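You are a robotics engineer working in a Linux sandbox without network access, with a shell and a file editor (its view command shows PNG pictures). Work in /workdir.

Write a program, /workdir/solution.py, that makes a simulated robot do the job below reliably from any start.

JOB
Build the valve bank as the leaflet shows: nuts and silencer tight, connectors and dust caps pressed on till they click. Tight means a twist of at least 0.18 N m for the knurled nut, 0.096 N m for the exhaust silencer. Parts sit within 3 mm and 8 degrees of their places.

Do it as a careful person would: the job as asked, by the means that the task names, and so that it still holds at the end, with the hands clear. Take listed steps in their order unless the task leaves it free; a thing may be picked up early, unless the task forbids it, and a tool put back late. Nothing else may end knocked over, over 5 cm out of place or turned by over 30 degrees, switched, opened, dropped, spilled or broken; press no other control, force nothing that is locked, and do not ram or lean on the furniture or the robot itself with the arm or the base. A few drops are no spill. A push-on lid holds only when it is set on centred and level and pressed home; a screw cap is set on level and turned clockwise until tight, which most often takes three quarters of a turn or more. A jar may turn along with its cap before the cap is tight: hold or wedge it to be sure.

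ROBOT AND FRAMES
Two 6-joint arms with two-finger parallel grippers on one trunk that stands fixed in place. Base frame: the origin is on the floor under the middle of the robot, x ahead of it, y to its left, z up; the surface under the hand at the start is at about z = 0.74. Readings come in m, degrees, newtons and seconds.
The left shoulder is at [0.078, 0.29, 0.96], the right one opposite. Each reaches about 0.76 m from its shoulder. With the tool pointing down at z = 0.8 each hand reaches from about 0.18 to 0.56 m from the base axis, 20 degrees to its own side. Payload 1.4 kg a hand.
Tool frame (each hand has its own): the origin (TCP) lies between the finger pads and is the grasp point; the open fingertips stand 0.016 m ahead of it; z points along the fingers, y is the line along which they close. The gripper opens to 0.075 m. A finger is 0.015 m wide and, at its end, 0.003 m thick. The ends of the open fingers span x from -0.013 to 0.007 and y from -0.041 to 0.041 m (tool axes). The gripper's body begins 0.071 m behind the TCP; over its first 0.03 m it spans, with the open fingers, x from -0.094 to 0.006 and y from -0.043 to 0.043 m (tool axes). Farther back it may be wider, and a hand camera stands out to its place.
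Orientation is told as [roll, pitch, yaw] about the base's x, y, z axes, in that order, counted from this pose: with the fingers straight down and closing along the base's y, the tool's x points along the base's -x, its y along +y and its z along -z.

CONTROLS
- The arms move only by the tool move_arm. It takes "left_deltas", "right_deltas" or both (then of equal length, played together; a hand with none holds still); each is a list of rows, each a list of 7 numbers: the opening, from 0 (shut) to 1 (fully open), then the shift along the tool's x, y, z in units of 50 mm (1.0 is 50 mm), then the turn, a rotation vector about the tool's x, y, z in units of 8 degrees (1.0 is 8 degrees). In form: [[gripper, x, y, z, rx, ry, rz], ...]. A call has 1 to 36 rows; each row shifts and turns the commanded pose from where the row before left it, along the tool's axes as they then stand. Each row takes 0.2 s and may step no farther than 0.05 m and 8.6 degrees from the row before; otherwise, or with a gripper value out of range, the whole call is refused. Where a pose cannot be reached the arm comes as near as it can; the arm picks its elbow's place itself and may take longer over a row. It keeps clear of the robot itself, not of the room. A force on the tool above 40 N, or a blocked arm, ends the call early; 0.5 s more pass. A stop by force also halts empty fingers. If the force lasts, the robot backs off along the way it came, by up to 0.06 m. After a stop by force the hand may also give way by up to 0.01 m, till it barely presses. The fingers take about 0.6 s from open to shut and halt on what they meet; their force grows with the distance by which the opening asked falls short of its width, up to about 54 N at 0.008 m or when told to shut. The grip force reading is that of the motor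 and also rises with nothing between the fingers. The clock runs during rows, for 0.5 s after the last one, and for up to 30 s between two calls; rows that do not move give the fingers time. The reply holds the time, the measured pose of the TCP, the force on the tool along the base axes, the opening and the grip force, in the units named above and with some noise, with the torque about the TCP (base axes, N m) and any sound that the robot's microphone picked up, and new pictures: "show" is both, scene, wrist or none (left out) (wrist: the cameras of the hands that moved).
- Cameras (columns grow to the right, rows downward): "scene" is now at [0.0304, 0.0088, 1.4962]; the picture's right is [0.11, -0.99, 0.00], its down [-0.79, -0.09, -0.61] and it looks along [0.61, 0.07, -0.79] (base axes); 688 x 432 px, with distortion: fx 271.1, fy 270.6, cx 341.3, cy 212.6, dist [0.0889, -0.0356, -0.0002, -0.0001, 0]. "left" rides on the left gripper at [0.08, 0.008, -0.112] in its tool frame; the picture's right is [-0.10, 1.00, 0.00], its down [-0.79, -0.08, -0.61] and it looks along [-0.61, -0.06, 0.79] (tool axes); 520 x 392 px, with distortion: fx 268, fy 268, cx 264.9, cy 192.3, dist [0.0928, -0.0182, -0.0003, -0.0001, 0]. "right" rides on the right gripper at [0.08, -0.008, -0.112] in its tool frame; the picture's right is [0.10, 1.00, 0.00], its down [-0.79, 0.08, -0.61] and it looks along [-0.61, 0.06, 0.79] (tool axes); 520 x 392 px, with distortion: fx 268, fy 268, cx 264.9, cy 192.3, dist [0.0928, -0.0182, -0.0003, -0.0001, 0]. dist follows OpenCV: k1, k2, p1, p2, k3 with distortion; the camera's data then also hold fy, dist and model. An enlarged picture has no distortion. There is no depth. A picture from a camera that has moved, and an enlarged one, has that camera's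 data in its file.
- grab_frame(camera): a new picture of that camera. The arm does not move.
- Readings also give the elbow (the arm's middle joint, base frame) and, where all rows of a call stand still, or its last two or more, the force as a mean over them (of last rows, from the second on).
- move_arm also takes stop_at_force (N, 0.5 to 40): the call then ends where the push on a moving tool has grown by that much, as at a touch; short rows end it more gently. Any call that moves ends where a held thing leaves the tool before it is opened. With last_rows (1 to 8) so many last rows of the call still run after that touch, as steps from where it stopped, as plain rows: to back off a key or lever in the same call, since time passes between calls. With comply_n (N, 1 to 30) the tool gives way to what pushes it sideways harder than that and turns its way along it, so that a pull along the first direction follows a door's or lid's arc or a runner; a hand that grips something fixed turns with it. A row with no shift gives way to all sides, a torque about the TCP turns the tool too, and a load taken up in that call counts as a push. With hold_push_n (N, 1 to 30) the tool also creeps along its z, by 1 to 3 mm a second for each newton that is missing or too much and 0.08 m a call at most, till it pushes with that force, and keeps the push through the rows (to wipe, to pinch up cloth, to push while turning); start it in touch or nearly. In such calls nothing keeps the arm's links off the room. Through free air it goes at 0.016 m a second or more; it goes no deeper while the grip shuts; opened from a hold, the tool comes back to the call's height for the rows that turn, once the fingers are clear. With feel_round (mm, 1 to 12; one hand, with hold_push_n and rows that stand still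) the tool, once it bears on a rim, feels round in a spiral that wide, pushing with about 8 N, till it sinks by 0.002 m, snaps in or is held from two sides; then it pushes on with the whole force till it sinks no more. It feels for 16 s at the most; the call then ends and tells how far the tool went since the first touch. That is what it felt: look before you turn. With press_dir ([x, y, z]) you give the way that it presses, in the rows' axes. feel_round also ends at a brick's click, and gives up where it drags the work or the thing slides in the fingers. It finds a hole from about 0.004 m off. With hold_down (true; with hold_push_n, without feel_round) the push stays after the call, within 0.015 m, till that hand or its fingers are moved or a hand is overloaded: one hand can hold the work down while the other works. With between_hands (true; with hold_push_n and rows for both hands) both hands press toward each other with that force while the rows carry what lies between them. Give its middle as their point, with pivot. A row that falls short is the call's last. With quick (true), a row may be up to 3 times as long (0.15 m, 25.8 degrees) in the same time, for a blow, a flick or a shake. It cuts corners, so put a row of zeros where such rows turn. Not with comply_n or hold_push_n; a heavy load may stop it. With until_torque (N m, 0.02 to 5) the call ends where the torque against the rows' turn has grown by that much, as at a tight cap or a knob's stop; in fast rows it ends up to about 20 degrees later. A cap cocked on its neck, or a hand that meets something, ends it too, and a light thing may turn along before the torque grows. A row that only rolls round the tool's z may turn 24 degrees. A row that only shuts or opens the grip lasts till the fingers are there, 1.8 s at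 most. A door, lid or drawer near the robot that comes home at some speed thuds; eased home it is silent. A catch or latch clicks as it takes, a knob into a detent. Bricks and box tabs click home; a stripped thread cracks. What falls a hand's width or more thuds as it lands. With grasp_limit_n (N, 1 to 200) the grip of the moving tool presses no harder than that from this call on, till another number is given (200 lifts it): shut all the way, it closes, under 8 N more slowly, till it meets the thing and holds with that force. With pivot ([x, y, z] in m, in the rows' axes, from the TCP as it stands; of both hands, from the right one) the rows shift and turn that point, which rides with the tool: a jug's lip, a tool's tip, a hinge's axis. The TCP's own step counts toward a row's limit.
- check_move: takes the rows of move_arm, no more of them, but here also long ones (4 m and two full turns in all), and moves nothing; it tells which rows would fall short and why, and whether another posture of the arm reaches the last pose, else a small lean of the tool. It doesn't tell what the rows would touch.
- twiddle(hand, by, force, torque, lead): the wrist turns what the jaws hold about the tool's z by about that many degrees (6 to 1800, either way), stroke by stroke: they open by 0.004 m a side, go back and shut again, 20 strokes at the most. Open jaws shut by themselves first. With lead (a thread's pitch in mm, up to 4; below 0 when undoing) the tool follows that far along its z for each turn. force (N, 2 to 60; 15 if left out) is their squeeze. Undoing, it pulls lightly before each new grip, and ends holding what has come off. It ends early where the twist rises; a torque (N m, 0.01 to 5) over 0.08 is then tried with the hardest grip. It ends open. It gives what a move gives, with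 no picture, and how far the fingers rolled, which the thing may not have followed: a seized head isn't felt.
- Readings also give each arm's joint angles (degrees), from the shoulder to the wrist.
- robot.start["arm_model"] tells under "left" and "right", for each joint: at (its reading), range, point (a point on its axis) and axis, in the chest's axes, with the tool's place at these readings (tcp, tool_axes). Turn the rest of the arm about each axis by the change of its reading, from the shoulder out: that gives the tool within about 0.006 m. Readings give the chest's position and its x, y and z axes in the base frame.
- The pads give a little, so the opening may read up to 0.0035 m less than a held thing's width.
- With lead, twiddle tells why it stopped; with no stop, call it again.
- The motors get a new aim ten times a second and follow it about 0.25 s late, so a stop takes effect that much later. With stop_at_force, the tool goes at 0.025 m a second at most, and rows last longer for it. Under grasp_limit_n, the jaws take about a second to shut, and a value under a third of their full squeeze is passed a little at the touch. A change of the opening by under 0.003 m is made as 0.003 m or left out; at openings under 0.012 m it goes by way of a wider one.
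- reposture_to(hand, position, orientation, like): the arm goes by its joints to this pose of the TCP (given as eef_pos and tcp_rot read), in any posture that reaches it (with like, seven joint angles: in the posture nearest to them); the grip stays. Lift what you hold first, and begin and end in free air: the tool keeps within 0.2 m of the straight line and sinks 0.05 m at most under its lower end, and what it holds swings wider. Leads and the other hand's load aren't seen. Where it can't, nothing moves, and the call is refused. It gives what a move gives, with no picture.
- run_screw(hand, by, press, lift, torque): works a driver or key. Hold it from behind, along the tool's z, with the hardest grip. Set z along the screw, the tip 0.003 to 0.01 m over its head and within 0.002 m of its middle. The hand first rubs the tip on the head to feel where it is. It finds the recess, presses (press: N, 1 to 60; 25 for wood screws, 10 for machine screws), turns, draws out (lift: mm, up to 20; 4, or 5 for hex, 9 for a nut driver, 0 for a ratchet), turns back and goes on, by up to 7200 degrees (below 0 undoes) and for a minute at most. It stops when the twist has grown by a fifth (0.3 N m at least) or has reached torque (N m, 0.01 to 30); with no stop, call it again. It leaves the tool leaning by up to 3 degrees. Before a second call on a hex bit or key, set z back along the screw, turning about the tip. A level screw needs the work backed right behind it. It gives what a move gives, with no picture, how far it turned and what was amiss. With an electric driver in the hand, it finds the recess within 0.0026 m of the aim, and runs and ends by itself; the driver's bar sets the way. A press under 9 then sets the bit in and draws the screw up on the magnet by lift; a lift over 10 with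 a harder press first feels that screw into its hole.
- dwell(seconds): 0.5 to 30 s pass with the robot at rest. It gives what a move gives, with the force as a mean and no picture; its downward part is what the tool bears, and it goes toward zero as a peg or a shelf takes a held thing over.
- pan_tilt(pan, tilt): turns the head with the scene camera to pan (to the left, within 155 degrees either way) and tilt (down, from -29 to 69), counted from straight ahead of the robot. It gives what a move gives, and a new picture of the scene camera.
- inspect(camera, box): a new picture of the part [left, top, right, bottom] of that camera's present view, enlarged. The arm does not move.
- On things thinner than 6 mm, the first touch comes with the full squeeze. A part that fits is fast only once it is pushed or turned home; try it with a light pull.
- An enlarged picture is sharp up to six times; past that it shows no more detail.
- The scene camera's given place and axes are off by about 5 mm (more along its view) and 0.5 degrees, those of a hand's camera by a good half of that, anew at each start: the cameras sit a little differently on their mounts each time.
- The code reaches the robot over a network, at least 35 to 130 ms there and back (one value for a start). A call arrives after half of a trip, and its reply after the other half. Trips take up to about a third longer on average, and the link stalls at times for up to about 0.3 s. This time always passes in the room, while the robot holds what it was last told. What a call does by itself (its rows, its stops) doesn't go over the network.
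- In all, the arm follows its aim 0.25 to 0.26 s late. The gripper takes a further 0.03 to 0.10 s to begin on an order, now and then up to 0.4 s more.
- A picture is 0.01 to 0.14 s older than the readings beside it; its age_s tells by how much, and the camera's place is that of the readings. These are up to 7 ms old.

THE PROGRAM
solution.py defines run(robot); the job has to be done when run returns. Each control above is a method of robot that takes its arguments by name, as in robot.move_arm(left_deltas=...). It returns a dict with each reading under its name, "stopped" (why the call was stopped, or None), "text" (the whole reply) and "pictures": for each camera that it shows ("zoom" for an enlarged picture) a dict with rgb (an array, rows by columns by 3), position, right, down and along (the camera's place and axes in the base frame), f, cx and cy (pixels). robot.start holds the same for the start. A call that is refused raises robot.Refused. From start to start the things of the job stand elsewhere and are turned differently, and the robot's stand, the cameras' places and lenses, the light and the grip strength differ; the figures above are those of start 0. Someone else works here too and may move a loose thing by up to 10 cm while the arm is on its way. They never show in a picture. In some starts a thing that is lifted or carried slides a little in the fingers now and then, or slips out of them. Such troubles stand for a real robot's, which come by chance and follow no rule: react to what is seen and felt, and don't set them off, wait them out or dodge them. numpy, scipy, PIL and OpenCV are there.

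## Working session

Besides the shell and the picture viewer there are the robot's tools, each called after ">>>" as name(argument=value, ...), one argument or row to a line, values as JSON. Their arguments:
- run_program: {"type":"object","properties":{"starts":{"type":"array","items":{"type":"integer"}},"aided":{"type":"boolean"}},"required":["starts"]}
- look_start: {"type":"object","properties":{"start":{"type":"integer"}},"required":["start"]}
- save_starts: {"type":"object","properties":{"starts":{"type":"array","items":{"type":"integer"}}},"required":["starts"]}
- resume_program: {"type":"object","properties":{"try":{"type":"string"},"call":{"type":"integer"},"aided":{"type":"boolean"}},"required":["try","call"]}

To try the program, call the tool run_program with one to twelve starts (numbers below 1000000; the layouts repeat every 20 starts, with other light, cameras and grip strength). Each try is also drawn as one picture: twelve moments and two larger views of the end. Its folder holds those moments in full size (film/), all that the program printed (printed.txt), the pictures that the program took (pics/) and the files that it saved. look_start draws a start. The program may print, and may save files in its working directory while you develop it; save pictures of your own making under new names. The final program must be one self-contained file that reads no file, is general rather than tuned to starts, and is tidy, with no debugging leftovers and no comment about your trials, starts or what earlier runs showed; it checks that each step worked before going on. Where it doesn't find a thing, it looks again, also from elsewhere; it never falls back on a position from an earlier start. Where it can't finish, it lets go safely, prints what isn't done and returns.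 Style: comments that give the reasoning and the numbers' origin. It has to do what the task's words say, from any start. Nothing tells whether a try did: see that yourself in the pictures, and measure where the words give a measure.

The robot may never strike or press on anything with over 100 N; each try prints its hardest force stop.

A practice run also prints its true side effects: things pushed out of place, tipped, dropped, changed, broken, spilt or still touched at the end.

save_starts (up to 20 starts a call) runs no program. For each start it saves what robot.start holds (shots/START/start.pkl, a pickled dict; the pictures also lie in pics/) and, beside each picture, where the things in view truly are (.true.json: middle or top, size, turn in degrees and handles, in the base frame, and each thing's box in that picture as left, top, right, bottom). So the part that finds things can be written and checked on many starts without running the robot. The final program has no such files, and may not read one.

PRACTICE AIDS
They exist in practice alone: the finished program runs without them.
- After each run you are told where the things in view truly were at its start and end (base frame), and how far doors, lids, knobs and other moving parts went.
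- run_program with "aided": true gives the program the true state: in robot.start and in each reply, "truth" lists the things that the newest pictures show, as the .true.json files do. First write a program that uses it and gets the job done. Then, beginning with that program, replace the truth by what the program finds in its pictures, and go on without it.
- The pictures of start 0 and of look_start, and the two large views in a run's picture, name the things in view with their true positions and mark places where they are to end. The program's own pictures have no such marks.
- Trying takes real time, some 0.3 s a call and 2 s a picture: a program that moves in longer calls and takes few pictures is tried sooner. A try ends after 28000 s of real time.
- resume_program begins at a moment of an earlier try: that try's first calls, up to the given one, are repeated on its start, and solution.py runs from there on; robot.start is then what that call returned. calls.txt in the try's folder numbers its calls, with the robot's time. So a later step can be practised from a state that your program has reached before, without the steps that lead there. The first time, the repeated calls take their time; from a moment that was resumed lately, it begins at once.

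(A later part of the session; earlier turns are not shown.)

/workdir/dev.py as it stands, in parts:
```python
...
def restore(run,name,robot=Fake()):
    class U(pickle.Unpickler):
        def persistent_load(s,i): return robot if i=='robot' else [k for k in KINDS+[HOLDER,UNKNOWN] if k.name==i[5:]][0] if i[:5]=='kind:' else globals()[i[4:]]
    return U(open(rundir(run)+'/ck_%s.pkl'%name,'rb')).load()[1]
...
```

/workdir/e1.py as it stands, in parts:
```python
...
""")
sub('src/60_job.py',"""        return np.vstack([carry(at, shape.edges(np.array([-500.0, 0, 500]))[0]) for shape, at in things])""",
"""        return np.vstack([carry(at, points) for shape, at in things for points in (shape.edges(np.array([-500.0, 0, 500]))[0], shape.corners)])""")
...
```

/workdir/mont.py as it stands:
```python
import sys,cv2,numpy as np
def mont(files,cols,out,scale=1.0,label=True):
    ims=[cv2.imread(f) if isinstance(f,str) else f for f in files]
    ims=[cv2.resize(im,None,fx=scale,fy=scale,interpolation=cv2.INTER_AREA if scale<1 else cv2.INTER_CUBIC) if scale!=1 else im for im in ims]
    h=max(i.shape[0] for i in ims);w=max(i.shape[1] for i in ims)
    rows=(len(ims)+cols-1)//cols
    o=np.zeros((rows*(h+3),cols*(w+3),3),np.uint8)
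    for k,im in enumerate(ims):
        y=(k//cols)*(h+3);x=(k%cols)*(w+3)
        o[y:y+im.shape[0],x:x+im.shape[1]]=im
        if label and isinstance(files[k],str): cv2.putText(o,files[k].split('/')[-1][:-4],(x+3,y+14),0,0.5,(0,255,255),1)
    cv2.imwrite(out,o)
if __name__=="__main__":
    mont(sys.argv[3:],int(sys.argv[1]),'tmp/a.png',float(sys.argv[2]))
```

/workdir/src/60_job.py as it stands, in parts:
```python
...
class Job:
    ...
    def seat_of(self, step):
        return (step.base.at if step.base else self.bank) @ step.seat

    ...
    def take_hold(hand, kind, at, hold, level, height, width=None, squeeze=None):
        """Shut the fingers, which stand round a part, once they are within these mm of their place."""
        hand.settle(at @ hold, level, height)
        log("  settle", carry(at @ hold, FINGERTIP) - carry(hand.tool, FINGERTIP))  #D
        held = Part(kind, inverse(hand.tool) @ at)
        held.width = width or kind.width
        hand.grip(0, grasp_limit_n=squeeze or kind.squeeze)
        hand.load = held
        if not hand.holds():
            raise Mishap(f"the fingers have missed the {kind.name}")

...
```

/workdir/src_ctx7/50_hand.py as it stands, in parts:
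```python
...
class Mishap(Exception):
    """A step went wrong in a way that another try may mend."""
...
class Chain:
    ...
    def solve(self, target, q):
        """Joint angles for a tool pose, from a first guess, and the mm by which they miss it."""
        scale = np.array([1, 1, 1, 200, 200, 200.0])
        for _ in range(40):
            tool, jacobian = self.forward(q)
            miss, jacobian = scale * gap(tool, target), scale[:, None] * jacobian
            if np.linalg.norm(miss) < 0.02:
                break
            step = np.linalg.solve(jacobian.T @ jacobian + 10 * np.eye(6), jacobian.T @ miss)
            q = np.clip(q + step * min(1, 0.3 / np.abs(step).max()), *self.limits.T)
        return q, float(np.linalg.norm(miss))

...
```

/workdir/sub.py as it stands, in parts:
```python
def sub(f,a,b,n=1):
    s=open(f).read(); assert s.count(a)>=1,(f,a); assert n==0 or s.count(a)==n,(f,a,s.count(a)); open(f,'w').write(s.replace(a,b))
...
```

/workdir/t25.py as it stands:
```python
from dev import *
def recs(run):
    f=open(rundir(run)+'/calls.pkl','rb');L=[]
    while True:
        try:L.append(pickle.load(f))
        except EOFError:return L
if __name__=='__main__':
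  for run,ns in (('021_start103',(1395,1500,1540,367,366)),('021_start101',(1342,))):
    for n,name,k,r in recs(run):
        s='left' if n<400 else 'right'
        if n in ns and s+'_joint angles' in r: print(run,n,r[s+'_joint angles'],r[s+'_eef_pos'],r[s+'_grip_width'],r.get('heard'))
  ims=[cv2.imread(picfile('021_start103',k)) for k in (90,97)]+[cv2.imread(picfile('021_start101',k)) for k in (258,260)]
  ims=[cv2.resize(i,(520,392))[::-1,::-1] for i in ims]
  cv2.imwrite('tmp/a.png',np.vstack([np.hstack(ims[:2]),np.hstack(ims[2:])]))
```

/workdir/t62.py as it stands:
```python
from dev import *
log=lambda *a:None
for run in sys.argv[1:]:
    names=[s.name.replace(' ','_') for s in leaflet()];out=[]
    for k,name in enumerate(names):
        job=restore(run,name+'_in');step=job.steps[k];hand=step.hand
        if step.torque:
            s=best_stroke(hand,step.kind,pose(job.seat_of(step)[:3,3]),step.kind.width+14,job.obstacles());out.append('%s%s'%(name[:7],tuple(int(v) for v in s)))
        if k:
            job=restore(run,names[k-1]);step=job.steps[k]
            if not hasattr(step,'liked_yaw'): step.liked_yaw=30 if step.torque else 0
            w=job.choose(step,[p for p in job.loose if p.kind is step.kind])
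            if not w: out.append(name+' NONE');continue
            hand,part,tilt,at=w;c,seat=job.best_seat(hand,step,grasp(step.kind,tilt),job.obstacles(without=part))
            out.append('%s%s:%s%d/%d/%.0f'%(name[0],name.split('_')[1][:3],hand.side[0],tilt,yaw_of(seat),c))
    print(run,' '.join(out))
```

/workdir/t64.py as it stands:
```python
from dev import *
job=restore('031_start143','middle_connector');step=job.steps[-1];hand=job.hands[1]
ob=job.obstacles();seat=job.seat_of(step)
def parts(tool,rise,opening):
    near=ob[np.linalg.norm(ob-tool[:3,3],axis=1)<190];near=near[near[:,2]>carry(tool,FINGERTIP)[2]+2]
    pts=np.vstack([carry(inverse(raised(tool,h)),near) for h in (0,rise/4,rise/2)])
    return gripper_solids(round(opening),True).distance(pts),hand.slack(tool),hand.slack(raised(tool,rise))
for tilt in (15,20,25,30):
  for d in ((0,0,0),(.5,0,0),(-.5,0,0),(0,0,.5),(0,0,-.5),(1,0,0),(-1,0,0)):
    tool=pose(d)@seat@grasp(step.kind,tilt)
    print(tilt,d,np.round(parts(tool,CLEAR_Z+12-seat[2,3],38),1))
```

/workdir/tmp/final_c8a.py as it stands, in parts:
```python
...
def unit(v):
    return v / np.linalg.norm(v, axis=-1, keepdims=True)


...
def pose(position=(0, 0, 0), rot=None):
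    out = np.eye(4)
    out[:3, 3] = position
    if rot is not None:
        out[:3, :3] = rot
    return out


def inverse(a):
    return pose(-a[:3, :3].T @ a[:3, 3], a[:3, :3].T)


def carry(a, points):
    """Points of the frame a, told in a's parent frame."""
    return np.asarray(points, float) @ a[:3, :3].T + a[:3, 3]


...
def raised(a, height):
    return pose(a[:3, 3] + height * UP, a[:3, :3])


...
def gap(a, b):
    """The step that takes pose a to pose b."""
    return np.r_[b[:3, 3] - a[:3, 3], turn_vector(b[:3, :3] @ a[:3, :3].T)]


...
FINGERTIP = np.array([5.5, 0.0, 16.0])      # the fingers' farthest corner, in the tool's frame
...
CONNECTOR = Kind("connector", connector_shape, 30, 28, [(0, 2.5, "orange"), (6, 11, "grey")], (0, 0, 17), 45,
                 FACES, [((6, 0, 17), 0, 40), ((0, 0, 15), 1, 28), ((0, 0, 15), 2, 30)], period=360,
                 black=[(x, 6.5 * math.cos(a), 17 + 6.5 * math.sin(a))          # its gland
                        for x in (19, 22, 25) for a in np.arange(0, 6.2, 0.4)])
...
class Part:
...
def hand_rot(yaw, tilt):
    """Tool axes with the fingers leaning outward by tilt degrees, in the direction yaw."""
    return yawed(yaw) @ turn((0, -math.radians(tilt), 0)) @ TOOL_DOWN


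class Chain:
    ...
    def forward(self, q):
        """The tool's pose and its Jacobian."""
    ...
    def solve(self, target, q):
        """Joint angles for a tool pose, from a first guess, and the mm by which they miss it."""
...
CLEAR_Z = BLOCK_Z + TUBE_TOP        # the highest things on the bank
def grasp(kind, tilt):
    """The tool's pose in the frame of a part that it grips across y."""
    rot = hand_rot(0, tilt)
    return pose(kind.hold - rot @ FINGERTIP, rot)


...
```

View /workdir/tmp/a.png

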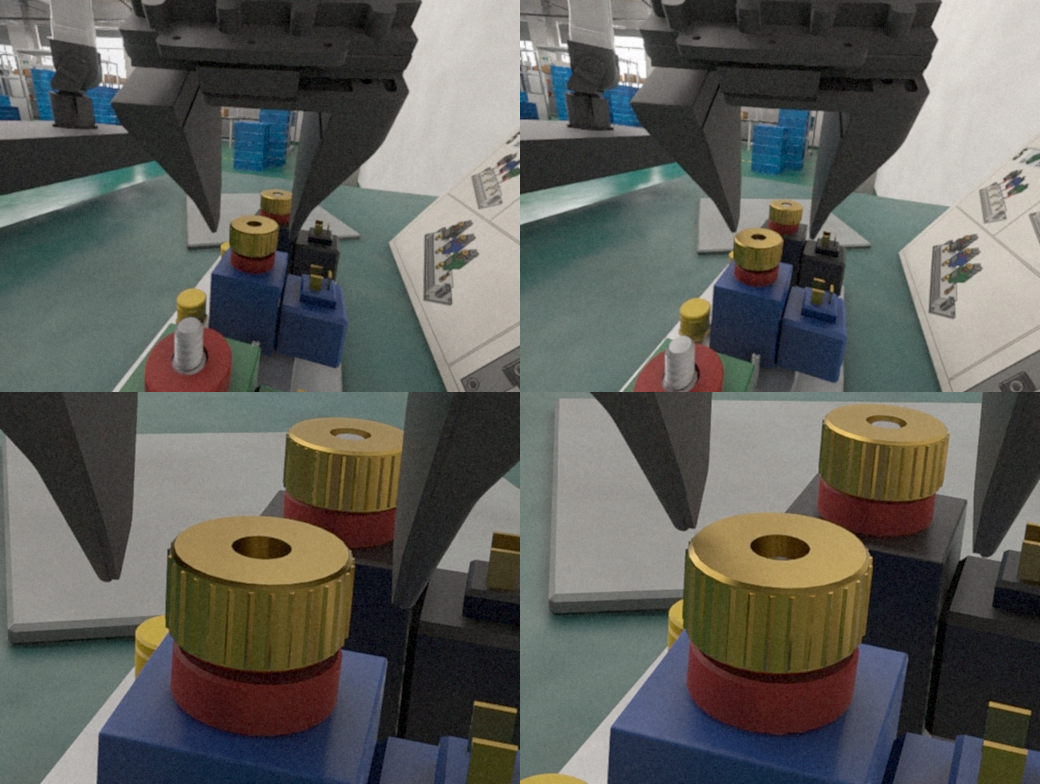

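```bash
cd /workdir; cat > t65.py <<'E'
from dev import *
from t25 import recs
for n,name,k,r in recs('031_start137'):
    if 1143<=n<=1166 and 'right_eef_pos' in r:
        print(n,name,len(k.get('right_deltas',[])),np.array(r['right_eef_pos'])*1000,r['right_tcp_rot'],r['right_contact_force'],r['right_grip_width'],r['right_joint angles'])
job=restore('031_start143','middle_connector');step=job.steps[-1];hand=job.hands[1];seat=job.seat_of(step)
c=hand.chain;print(np.degrees(c.limits).T,np.degrees(c.home))
for d in (0,.5):
    t=raised(pose((d,0,0))@seat@grasp(step.kind,15),CLEAR_Z+12-seat[2,3])
    q,m=c.solve(t,c.home);print(np.degrees(q),m)
E
python3 t65.py
```

```text
1143 reposture_to 0 [501.  -20.8 860.4] [5.2, -34.7, 96.3] [-1.6, -0.5, 0.1] 0.0394 [25.8, 61.6, 0.0, 40.1, 71.2, 55.6, -70.0]
1146 move_arm 2 [501.6 -21.7 858.3] [5.7, -34.6, 96.0] [-3.3, -1.5, 0.3] 0.0394 [25.7, 62.5, 0.0, 38.8, 72.0, 55.6, -70.1]
1147 move_arm 2 [501.7 -21.5 857.6] [5.7, -34.8, 96.1] [0.4, 0.0, 1.0] 0.0248 [25.6, 62.2, 0.0, 39.4, 71.5, 55.3, -70.2]
1148 move_arm 19 [496.1 -16.3 854.7] [-3.0, -32.4, -28.4] [2.6, 1.8, 1.4] 0.0248 [38.7, 56.4, 0.0, 50.8, 62.1, 120.9, 65.0]
1149 move_arm 2 [496.6 -16.8 854.6] [-2.9, -32.4, -28.6] [-0.2, 0.4, 0.8] 0.0248 [38.6, 56.4, 0.0, 50.7, 62.1, 120.9, 65.1]
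1150 move_arm 2 [496.6 -16.6 855. ] [-2.9, -32.4, -28.6] [0.1, -0.1, -0.7] 0.0359 [38.6, 56.4, 0.0, 50.7, 62.1, 120.9, 65.1]
1151 move_arm 20 [507.5 -18.8 867.6] [3.3, -35.5, 97.3] [4.5, 1.7, 4.1] 0.0397 [25.6, 61.6, 0.0, 38.6, 71.0, 55.3, -70.1]
1152 reposture_to 0 [507.5 -18.3 867.6] [3.4, -35.5, 97.4] [3.5, 2.1, 4.3] 0.0397 [25.6, 61.7, 0.0, 38.4, 71.1, 55.3, -70.1]
1155 move_arm 2 [506.6 -18.2 867.6] [3.1, -35.8, 97.6] [2.5, 0.9, 3.7] 0.0397 [25.6, 60.9, 0.0, 40.0, 70.1, 55.1, -70.2]
1156 move_arm 2 [506.8 -18.2 867.6] [3.3, -35.8, 97.5] [3.1, 1.9, 5.8] 0.0397 [25.6, 61.2, 0.0, 39.4, 70.5, 55.1, -70.2]
1157 move_arm 2 [506.2 -17.9 866.8] [3.8, -36.3, 97.2] [-1.2, -0.2, 6.1] 0.0397 [25.4, 61.6, 0.0, 39.0, 70.8, 54.4, -70.2]
1158 move_arm 2 [506.2 -17.7 866.9] [4.2, -36.1, 96.9] [2.6, 2.1, 7.9] 0.0397 [25.5, 62.4, 0.0, 37.3, 72.0, 54.5, -70.2]
1159 move_arm 2 [505.3 -18.3 866.2] [3.9, -36.2, 97.1] [6.2, 1.0, 9.4] 0.0397 [25.5, 61.1, 0.0, 40.0, 70.3, 54.6, -70.2]
1160 move_arm 2 [505.1 -18.4 865.8] [4.3, -35.9, 97.0] [0.7, -0.4, 10.4] 0.0397 [25.5, 62.0, 0.0, 38.3, 71.6, 54.6, -70.3]
1161 move_arm 2 [504.7 -18.8 865.5] [4.1, -36.0, 97.1] [3.7, 1.0, 12.8] 0.0397 [25.5, 61.3, 0.0, 39.7, 70.7, 54.6, -70.3]
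1162 move_arm 2 [504.3 -19.  865.2] [4.5, -35.8, 96.8] [-0.8, -2.1, 12.9] 0.0397 [25.5, 61.8, 0.0, 38.9, 71.4, 54.7, -70.2]
1163 move_arm 2 [502.1 -19.2 865.1] [5.4, -35.9, 96.2] [-1.1, -2.3, 12.8] 0.0 [25.5, 61.9, 0.0, 38.6, 72.1, 54.5, -70.1]
1164 move_arm 6 [503.6 -17.3 867.2] [4.6, -36.7, 96.8] [-7.9, -2.7, -0.5] 0.0 [25.5, 61.6, 0.0, 38.9, 71.3, 53.9, -70.2]
1165 move_arm 2 [503.8 -17.5 867.6] [4.5, -36.7, 96.9] [-0.3, -0.9, -0.7] 0.0 [25.4, 61.6, 0.0, 39.0, 71.3, 53.9, -70.3]
1166 move_arm 2 [503.7 -17.7 867.7] [4.3, -36.8, 96.9] [-1.7, -1.1, -1.1] 0.0 [25.4, 61.1, 0.0, 39.8, 70.7, 53.8, -70.3]
[[-148.  -88.    2.  -88.    2. -118.]
 [ 173.  118.  175.   88.  178.  118.]] [41.03 10.97 86.94 81.86 90.14 40.91]
[24.78 63.04 27.67 75.35 96.18 23.84] 3.2331675306916994
[24.75 76.51  2.   88.   96.17 23.81] 3.601360737742801
```

```bash
cd /workdir; cat > t66.py <<'E'
from dev import *
job=restore('031_start143','middle_connector');rng=np.random.default_rng(0)
def solve2(self,target,q,lo):
    scale=np.array([1,1,1,200,200,200.0])
    for it in range(40):
        tool,jacobian=self.forward(q)
        miss,jacobian=scale*gap(tool,target),scale[:,None]*jacobian
        if np.linalg.norm(miss)<0.02: break
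        step=np.linalg.solve(jacobian.T@jacobian+10*np.eye(6),jacobian.T@miss)
        q=q+step*min(1,0.3/np.abs(step).max());q[2]=max(q[2],lo)
    return q,float(np.linalg.norm(miss)),it
for hand in job.hands:
    c=hand.chain;bad=[0,0,0];N=0;its=[]
    while N<1500:
        q=np.radians([rng.uniform(-70,70),rng.uniform(0,85),rng.uniform(16,130),rng.uniform(-20,86),rng.uniform(20,160),rng.uniform(-115,115)])
        t=c.forward(q)[0]
        if not(t[2,2]<-0.55 and 740<t[2,3]<1020 and t[0,3]>250): continue
        N+=1
        a,m=c.solve(t,c.home);bad[0]+=np.abs(a-q).max()>.02
        for k,lo in ((1,math.radians(2)),(2,math.radians(10))):
            a,m,it=solve2(c,t,c.home,lo);bad[k]+=np.abs(a-q).max()>.02
        its.append(it)
    print(hand.side,bad,np.mean(its),max(its))
E
python3 t66.py; grep -n "limits" src/*
```

```text
left [np.int64(7), np.int64(6), np.int64(4)] 7.79 39
right [np.int64(9), np.int64(8), np.int64(6)] 8.000666666666667 39
src/50_hand.py:23:        self.limits = np.radians(model["range"])[self.JOINTS]
src/50_hand.py:48:            q = np.clip(q + step * min(1, 0.3 / np.abs(step).max()), *self.limits.T)
```

```bash
cd /workdir; cat > t67.py <<'E'
exec(open('t66.py').read().split('for hand in job.hands')[0])
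hand=job.hands[1];c=hand.chain
t=raised(pose((.5,0,0))@job.seat_of(job.steps[-1])@grasp(CONNECTOR,15),CLEAR_Z+12-job.seat_of(job.steps[-1])[2,3])
q=c.home
for it in range(12):
    tool,J=c.forward(q);s=np.array([1,1,1,200,200,200.]);miss,J=s*gap(tool,t),s[:,None]*J
    st=np.linalg.solve(J.T@J+10*np.eye(6),J.T@miss);q=np.clip(q+st*min(1,.3/np.abs(st).max()),*c.limits.T);print(np.degrees(q),np.linalg.norm(miss))
print(solve2(c,t,c.home,math.radians(10)))
for hand in job.hands:
    c=hand.chain;N=0;bad=[0,0];out=0
    while N<3000:
        t=pose((rng.uniform(330,640),np.sign(c.points[0,1])*rng.uniform(-130,450),rng.uniform(750,930)),hand_rot(rng.uniform(-100,100),rng.uniform(5,50)))
        a,m=c.solve(t,c.home);b,n,it=solve2(c,t,c.home,math.radians(10));N+=1
        sl=lambda q,m:-m if m>.5 else min(q[2]-12,2*(88-abs(q[3])),2*(88-abs(q[4]-90)),118-abs(q[5]))
        sa,sb=sl(np.degrees(a),m),sl(np.degrees(b),n)
        bad[0]+=sb>4 and sa<sb-1;bad[1]+=sa>4 and sb<sa-1;out+=max(sa,sb)<4
    print(hand.side,bad,out)
E
python3 t67.py
```

```text
[28.43 28.16 77.06 69.21 94.72 28.26] 303.9980883060904
[25.72 43.57 59.87 66.4  95.8  25.17] 159.1082687218918
[24.97 54.79 42.68 69.91 96.1  24.16] 71.72076361093329
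[24.75 64.15 25.49 76.67 96.18 23.82] 26.66609993430936
[24.76 70.64 12.21 83.42 96.18 23.82] 6.446436096085685
[24.75 62.91 27.93 75.07 96.17 23.81] 3.5951133933512387
[24.76 69.47 14.6  82.2  96.18 23.82] 6.194886085678142
[24.75 74.52  4.16 87.15 96.17 23.81] 3.589148615987721
[24.76 67.88 17.85 80.52 96.18 23.82] 3.939056123083413
[24.76 76.26  2.   88.   96.18 23.82] 3.8461130220459743
[24.76 69.15 15.24 81.87 96.18 23.82] 8.491424896430903
[24.75 76.66  2.   88.   96.17 23.81] 3.6046027089494665
(array([0.43, 1.09, 0.5 , 1.3 , 1.68, 0.42]), 2.4698780903896593, 39)
left [np.int64(0), np.int64(0)] 913
right [np.int64(0), np.int64(0)] 895
```

```bash
cd /workdir; cat > t67.py <<'E'
exec(open('t66.py').read().split('for hand in job.hands')[0])
for hand in job.hands:
    c=hand.chain;N=0;bad=[0,0,0]
    while N<400:
        t=pose((rng.uniform(430,700),np.sign(c.points[0,1])*rng.uniform(-130,450),rng.uniform(750,930)),hand_rot(rng.uniform(-100,100),rng.uniform(5,50)))
        g,m=c.solve(t,c.home)
        if m>.1 or not 16<np.degrees(g[2])<45: continue
        N+=1;far=pose(unit((t[:3,3]-c.points[0])*(1,1,0))*rng.uniform(5,50))@t
        bad[0]+=c.solve(t,c.solve(far,c.home)[0])[1]>.5
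        for k,lo in ((1,2),(2,10)): bad[k]+=solve2(c,t,solve2(c,far,c.home,math.radians(lo))[0],math.radians(lo))[1]>.5
    print(hand.side,bad)
E
python3 t67.py
```

```text
left [139, 133, 90]
right [152, 150, 81]
```

```bash
cd /workdir; cat > t67.py <<'E'
from dev import *
job=restore('031_start143','middle_connector');rng=np.random.default_rng(0)
def mk(k,full,cap=True):
  def solve(self,target,q):
    scale=np.array([1,1,1,200,200,200.0])
    for it in range(40):
        tool,jacobian=self.forward(q)
        miss,jacobian=scale*gap(tool,target),scale[:,None]*jacobian
        if np.linalg.norm(miss)<0.02: break
        step=np.linalg.solve(jacobian.T@jacobian+(10+k*np.linalg.norm(miss)**full[1])*np.eye(6),jacobian.T@miss)
        q=q+step*min(1,0.3/np.abs(step).max())
        if full[0]: q=np.clip(q,*self.limits.T)
        else: q[2]=max(q[2],0.17)
    return q,float(np.linalg.norm(miss)),it
  return solve
V=[mk(0,(1,1)),mk(.5,(1,2)),mk(.5,(0,2)),mk(100,(1,1)),mk(100,(0,1)),mk(300,(0,1)),mk(300,(1,1))]
for hand in job.hands[1:]:
    c=hand.chain;N=0;bad=np.zeros((2,len(V)),int);its=np.zeros(len(V))
    while N<300:
        t=pose((rng.uniform(430,700),np.sign(c.points[0,1])*rng.uniform(-130,450),rng.uniform(750,930)),hand_rot(rng.uniform(-100,100),rng.uniform(5,50)))
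        g,m=c.solve(t,c.home)
        if m>.1 or not 16<np.degrees(g[2])<45: continue
        N+=1;far=pose(unit((t[:3,3]-c.points[0])*(1,1,0))*rng.uniform(5,50))@t
        for k,s in enumerate(V):
            bad[0,k]+=s(c,t,s(c,far,c.home)[0])[1]>.5;r=s(c,t,c.home);bad[1,k]+=r[1]>.5;its[k]+=r[2]/300
    print(hand.side,bad,its)
E
python3 t67.py
```

```text
right [[117 111 129   0   0   0   0]
 [  0   0   0   0   0   0   0]] [ 7.69  8.12  8.12 10.8  10.8  16.6  16.6 ]
```

```bash
cd /workdir; python3 - <<'E'
import glob,re,numpy as np
v=[]
for f in glob.glob('runs/02[3-7]*/log.txt')+glob.glob('runs/03*/log.txt'):
    for m in re.findall(r'  settle \[(.*?)\]',open(f).read()):
        a=np.array(m.split(),float);v.append(np.linalg.norm(a))
        if v[-1]>2.8: print(f,a)
print(len(v),np.percentile(v,[50,90,99,99.9]))
E
```

```text
runs/025_start119/log.txt [-17.3   -5.38  -9.3 ]
runs/025_start119/log.txt [-2.13 -0.78 -3.79]
runs/025_start117/log.txt [-0.89 -1.03 -3.33]
runs/025_start117/log.txt [-0.83  0.26 -3.01]
runs/025_start118/log.txt [ 0.03 -1.29 -4.2 ]
runs/023_start110/log.txt [-0.89 -0.31 -2.85]
runs/023_start112/log.txt [-1.   -0.04 -5.06]
runs/023_start112/log.txt [-0.79 -1.84 -2.59]
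runs/023_start112/log.txt [-1.3  -2.2  -2.98]
runs/024_start114/log.txt [-0.49 -0.96 -2.84]
runs/024_start113/log.txt [-1.51  0.22 -2.9 ]
runs/031_start137/log.txt [ -5.94  -4.58 -12.7 ]
runs/030_start130/log.txt [2.07 0.39 1.98]
runs/031_start138/log.txt [-0.57 -0.81 -2.96]
runs/031_start138/log.txt [ 1.37 -0.14  2.44]
3909 [1.08871484 1.82862789 2.21789418 4.39587987]
```

```bash
cd /workdir; python3 - <<'E'
from sub import *
f='src/50_hand.py'
sub(f,'''            step = np.linalg.solve(jacobian.T @ jacobian + 10 * np.eye(6), jacobian.T @ miss)
''','''            damping = 10 + 100 * np.linalg.norm(miss)       # keeps it from swinging about a straight elbow
            step = np.linalg.solve(jacobian.T @ jacobian + damping * np.eye(6), jacobian.T @ miss)
''')
f='src/60_job.py'
sub(f,'''        held = Part(kind, inverse(hand.tool) @ at)
''','''        if np.linalg.norm(carry(at @ hold, FINGERTIP) - carry(hand.tool, FINGERTIP)) > 6:
            raise Mishap(f"the fingers don't get down beside the {kind.name}")
        held = Part(kind, inverse(hand.tool) @ at)
''')
E
python3 t64.py | head -7; time python3 t62.py 031_start143 031_start139 | grep -v choose; cat src/20_shape.py
```

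```text
15 (0, 0, 0) [ 17.8  36.9 -15.2]
15 (0.5, 0, 0) [ 18.2  36.6 -15. ]
15 (-0.5, 0, 0) [ 17.3  37.2 -15.4]
15 (0, 0, 0.5) [ 17.9  36.8 -15. ]
15 (0, 0, -0.5) [ 17.7  37.  -15.5]
15 (1, 0, 0) [ 18.7  36.3 -14.8]
15 (-1, 0, 0) [ 16.9  37.6 -15.7]
031_start143 silence(15, -20, -80) ldus:r25/0/0 mdus:r15/0/0 rdus:r15/0/0 lspa:l15/-60/3 mspa:l25/-60/3 rspa:l50/0/0 lcoi:l30/1/0 mcoi:l30/1/0 rcoi:l40/1/0 lsea:l15/0/0 msea:l25/0/0 rsea:l35/-10/1 left_nu(40, 100, -20) lnut:r25/29/0 middle_(25, 100, -40) mnut:r15/29/0 right_n(15, 70, -70) rnut:r15/29/0 lcon:r40/0/0 mcon:r25/0/0 rcon:r20/0/0
031_start139 silence(15, -20, -80) ldus:r25/0/0 mdus:r15/0/0 rdus:r15/0/0 lspa:l15/-59/3 mspa:l25/-59/3 rspa:l50/0/0 lcoi:l20/1/0 mcoi:l30/1/0 rcoi:l45/1/0 lsea:l15/0/0 msea:l25/0/0 rsea:l35/-9/0 left_nu(35, 90, -10) lnut:r30/30/0 middle_(25, 100, -30) mnut:r20/30/0 right_n(15, 80, -60) rnut:r15/30/0 lcon:r40/0/0 mcon:r30/0/0 rcon:r20/0/0
# ---------------------------------------------------------------- shapes

class Shape:
    """A rigid thing as a camera sees it: points on its edges, and convex solids that hide them."""

    def __init__(self, step=1.0):
        self.step = step                    # spacing of the edge points
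        self.points = np.zeros((0, 3))
        self.tangents = np.zeros((0, 3))
        self.cones = []                     # x, y, r0, z0, r1, z1: their outline depends on the view
        self.solids = []                    # (planes, centre, radius)
        self.corners = np.zeros((0, 3))     # of the solids

    def _edge(self, points, tangents):
        self.points = np.vstack([self.points, points])
        self.tangents = np.vstack([self.tangents, tangents])

    def line(self, a, b):
        a, b = np.array(a, float), np.array(b, float)
        count = int(np.linalg.norm(b - a) / self.step - 0.63)      # keep off the corners
        if count > 0:
            share = (np.arange(count) + 1.0) / (count + 1)
            self._edge(a + share[:, None] * (b - a), np.tile(unit(b - a), (count, 1)))
        return self

    def loop(self, corners):
        for a, b in zip(corners, np.roll(corners, -1, axis=0)):
            self.line(a, b)
        return self

    def circle(self, r, z, x=0.0, y=0.0):
        angle = np.linspace(0, 2 * np.pi, max(12, int(2 * np.pi * r / self.step + 0.37)), endpoint=False)
        c, s = np.cos(angle), np.sin(angle)
        self._edge(np.c_[x + r * c, y + r * s, z + 0 * c], np.c_[-s, c, 0 * c])
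        return self

    def solid(self, corners):
        """The convex hull of the corners hides what lies behind it."""
        corners = np.array(corners, float)
        planes = np.unique(ConvexHull(corners).equations.round(5), axis=0)
        centre = (corners.min(axis=0) + corners.max(axis=0)) / 2
        self.solids.append((planes, centre, np.linalg.norm(corners - centre, axis=1).max()))
        self.corners = np.vstack([self.corners, corners])
        return self

    def prism(self, sides, levels, x=0.0, y=0.0, foot=True):
        """Upright prism. sides: (direction in degrees, distance); levels: (z, inset), for chamfers."""
        angle, reach = np.array(sides, float).T
        normals = np.c_[np.cos(np.radians(angle)), np.sin(np.radians(angle))]
        pairs = np.stack([normals, np.roll(normals, -1, axis=0)], axis=1)
        loops = []
        for z, inset in levels:
            corners = np.linalg.solve(pairs, np.c_[reach, np.roll(reach, -1)][..., None] - inset)[..., 0]
            loops.append(np.c_[corners + (x, y), np.full(len(corners), z)])
        for corners in loops[0 if foot else 1:]:
            self.loop(corners)
        for lower, upper in zip(loops, loops[1:]):
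            for a, b in zip(lower, upper):
                self.line(a, b)
        return self.solid(np.vstack(loops))

    def box(self, x0, x1, y0, y1, z0, z1, chamfer=0.0, foot=True):
        levels = [(z0, 0), (z1 - chamfer, 0), (z1, chamfer)] if chamfer else [(z0, 0), (z1, 0)]
        return self.prism([(0, x1), (90, y1), (180, -x0), (270, -y0)], levels, foot=foot)

    def lathe(self, profile, x=0.0, y=0.0, foot=True):
        """Upright turned body with a convex profile of (r, z), from the bottom up."""
        for r, z in profile[0 if foot else 1:]:
            self.circle(r, z, x, y)
        self.cones += [(x, y, *a, *b) for a, b in zip(profile, profile[1:]) if b[1] - a[1] > 2]
        angle = np.radians(np.arange(0, 360, 18))
        return self.solid([(x + r * math.cos(a), y + r * math.sin(a), z) for r, z in profile for a in angle])

    def add(self, other, at):
        """Take in another shape; its turned bodies keep their outline only if it stands upright."""
        self._edge(carry(at, other.points), other.tangents @ at[:3, :3].T)
        self.corners = np.vstack([self.corners, carry(at, other.corners)])
        if at[2, 2] > 0.999:
            for x, y, r0, z0, r1, z1 in other.cones:
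                x, y, z = carry(at, (x, y, 0))
                self.cones.append((x, y, r0, z0 + z, r1, z1 + z))
        for planes, centre, radius in other.solids:
            normals = planes[:, :3] @ at[:3, :3].T
            self.solids.append((np.c_[normals, planes[:, 3] - normals @ at[:3, 3]], carry(at, centre), radius))
        return self

    def edges(self, eye):
        """All edge points and their tangents for an eye at this place, hidden or not."""
        points, tangents = [self.points], [self.tangents]
        for x, y, r0, z0, r1, z1 in self.cones:
            radius_at_eye = r0 + (r1 - r0) * (eye[2] - z0) / (z1 - z0)
            spread = math.acos(np.clip(radius_at_eye / max(math.hypot(eye[0] - x, eye[1] - y), 1e-6), -1, 1))
            count = max(1, int((z1 - z0) / self.step - 0.63))
            share = (np.arange(count)[:, None] + 1.0) / (count + 1)
            for angle in math.atan2(eye[1] - y, eye[0] - x) + np.array([spread, -spread]):
                a, b = (np.array([x + r * math.cos(angle), y + r * math.sin(angle), z]) for r, z in ((r0, z0), (r1, z1)))
                points.append(a + share * (b - a))
                tangents.append(np.tile(unit(b - a), (count, 1)))
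        return np.vstack(points), np.vstack(tangents)

    def hides(self, points, eye, grow=-0.12):
        """Which points lie behind a solid. Solids are shrunk a little, so as not to hide their own edges."""
        hidden = np.zeros(len(points), bool)
        rays = unit(eye - points)
        for planes, centre, radius in self.solids:
            along = ((centre - points) * rays).sum(axis=1)
            miss = ((centre - points) ** 2).sum(axis=1) - along ** 2
            near = np.flatnonzero(~hidden & (miss < (radius + abs(grow)) ** 2) & (along > -radius))
            if len(near):
                outside = points[near] @ planes[:, :3].T + planes[:, 3] - grow
                rate = rays[near] @ planes[:, :3].T
                cross = -outside / np.where(np.abs(rate) < 1e-9, 1e-9, rate)
                enter = np.where(rate <= -1e-9, cross, 0).max(axis=1)
                leave = np.where(rate > -1e-9, cross, np.inf).min(axis=1)
                hidden[near] = (leave > np.maximum(enter, 0)) & (enter < np.linalg.norm(eye - points[near], axis=1))
        return hidden

    def distance(self, points):
        """About how near the nearest of the points comes to a solid."""
        return min((points @ planes[:, :3].T + planes[:, 3]).max(axis=1).min(initial=np.inf) for planes, _, _ in self.solids)


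def hexagon(across_flats, start=0):
    return [(start + 60 * k, across_flats / 2) for k in range(6)]


def rectangle(length, width, chamfer):
    reach = [length / 2, (length / 2 + width / 2 - chamfer) / math.sqrt(2), width / 2]
    return [(45 * k, reach[min(k % 4, -k % 4)]) for k in range(8)]


real	1m34.233s
user	1m33.557s
sys	0m0.503s
```

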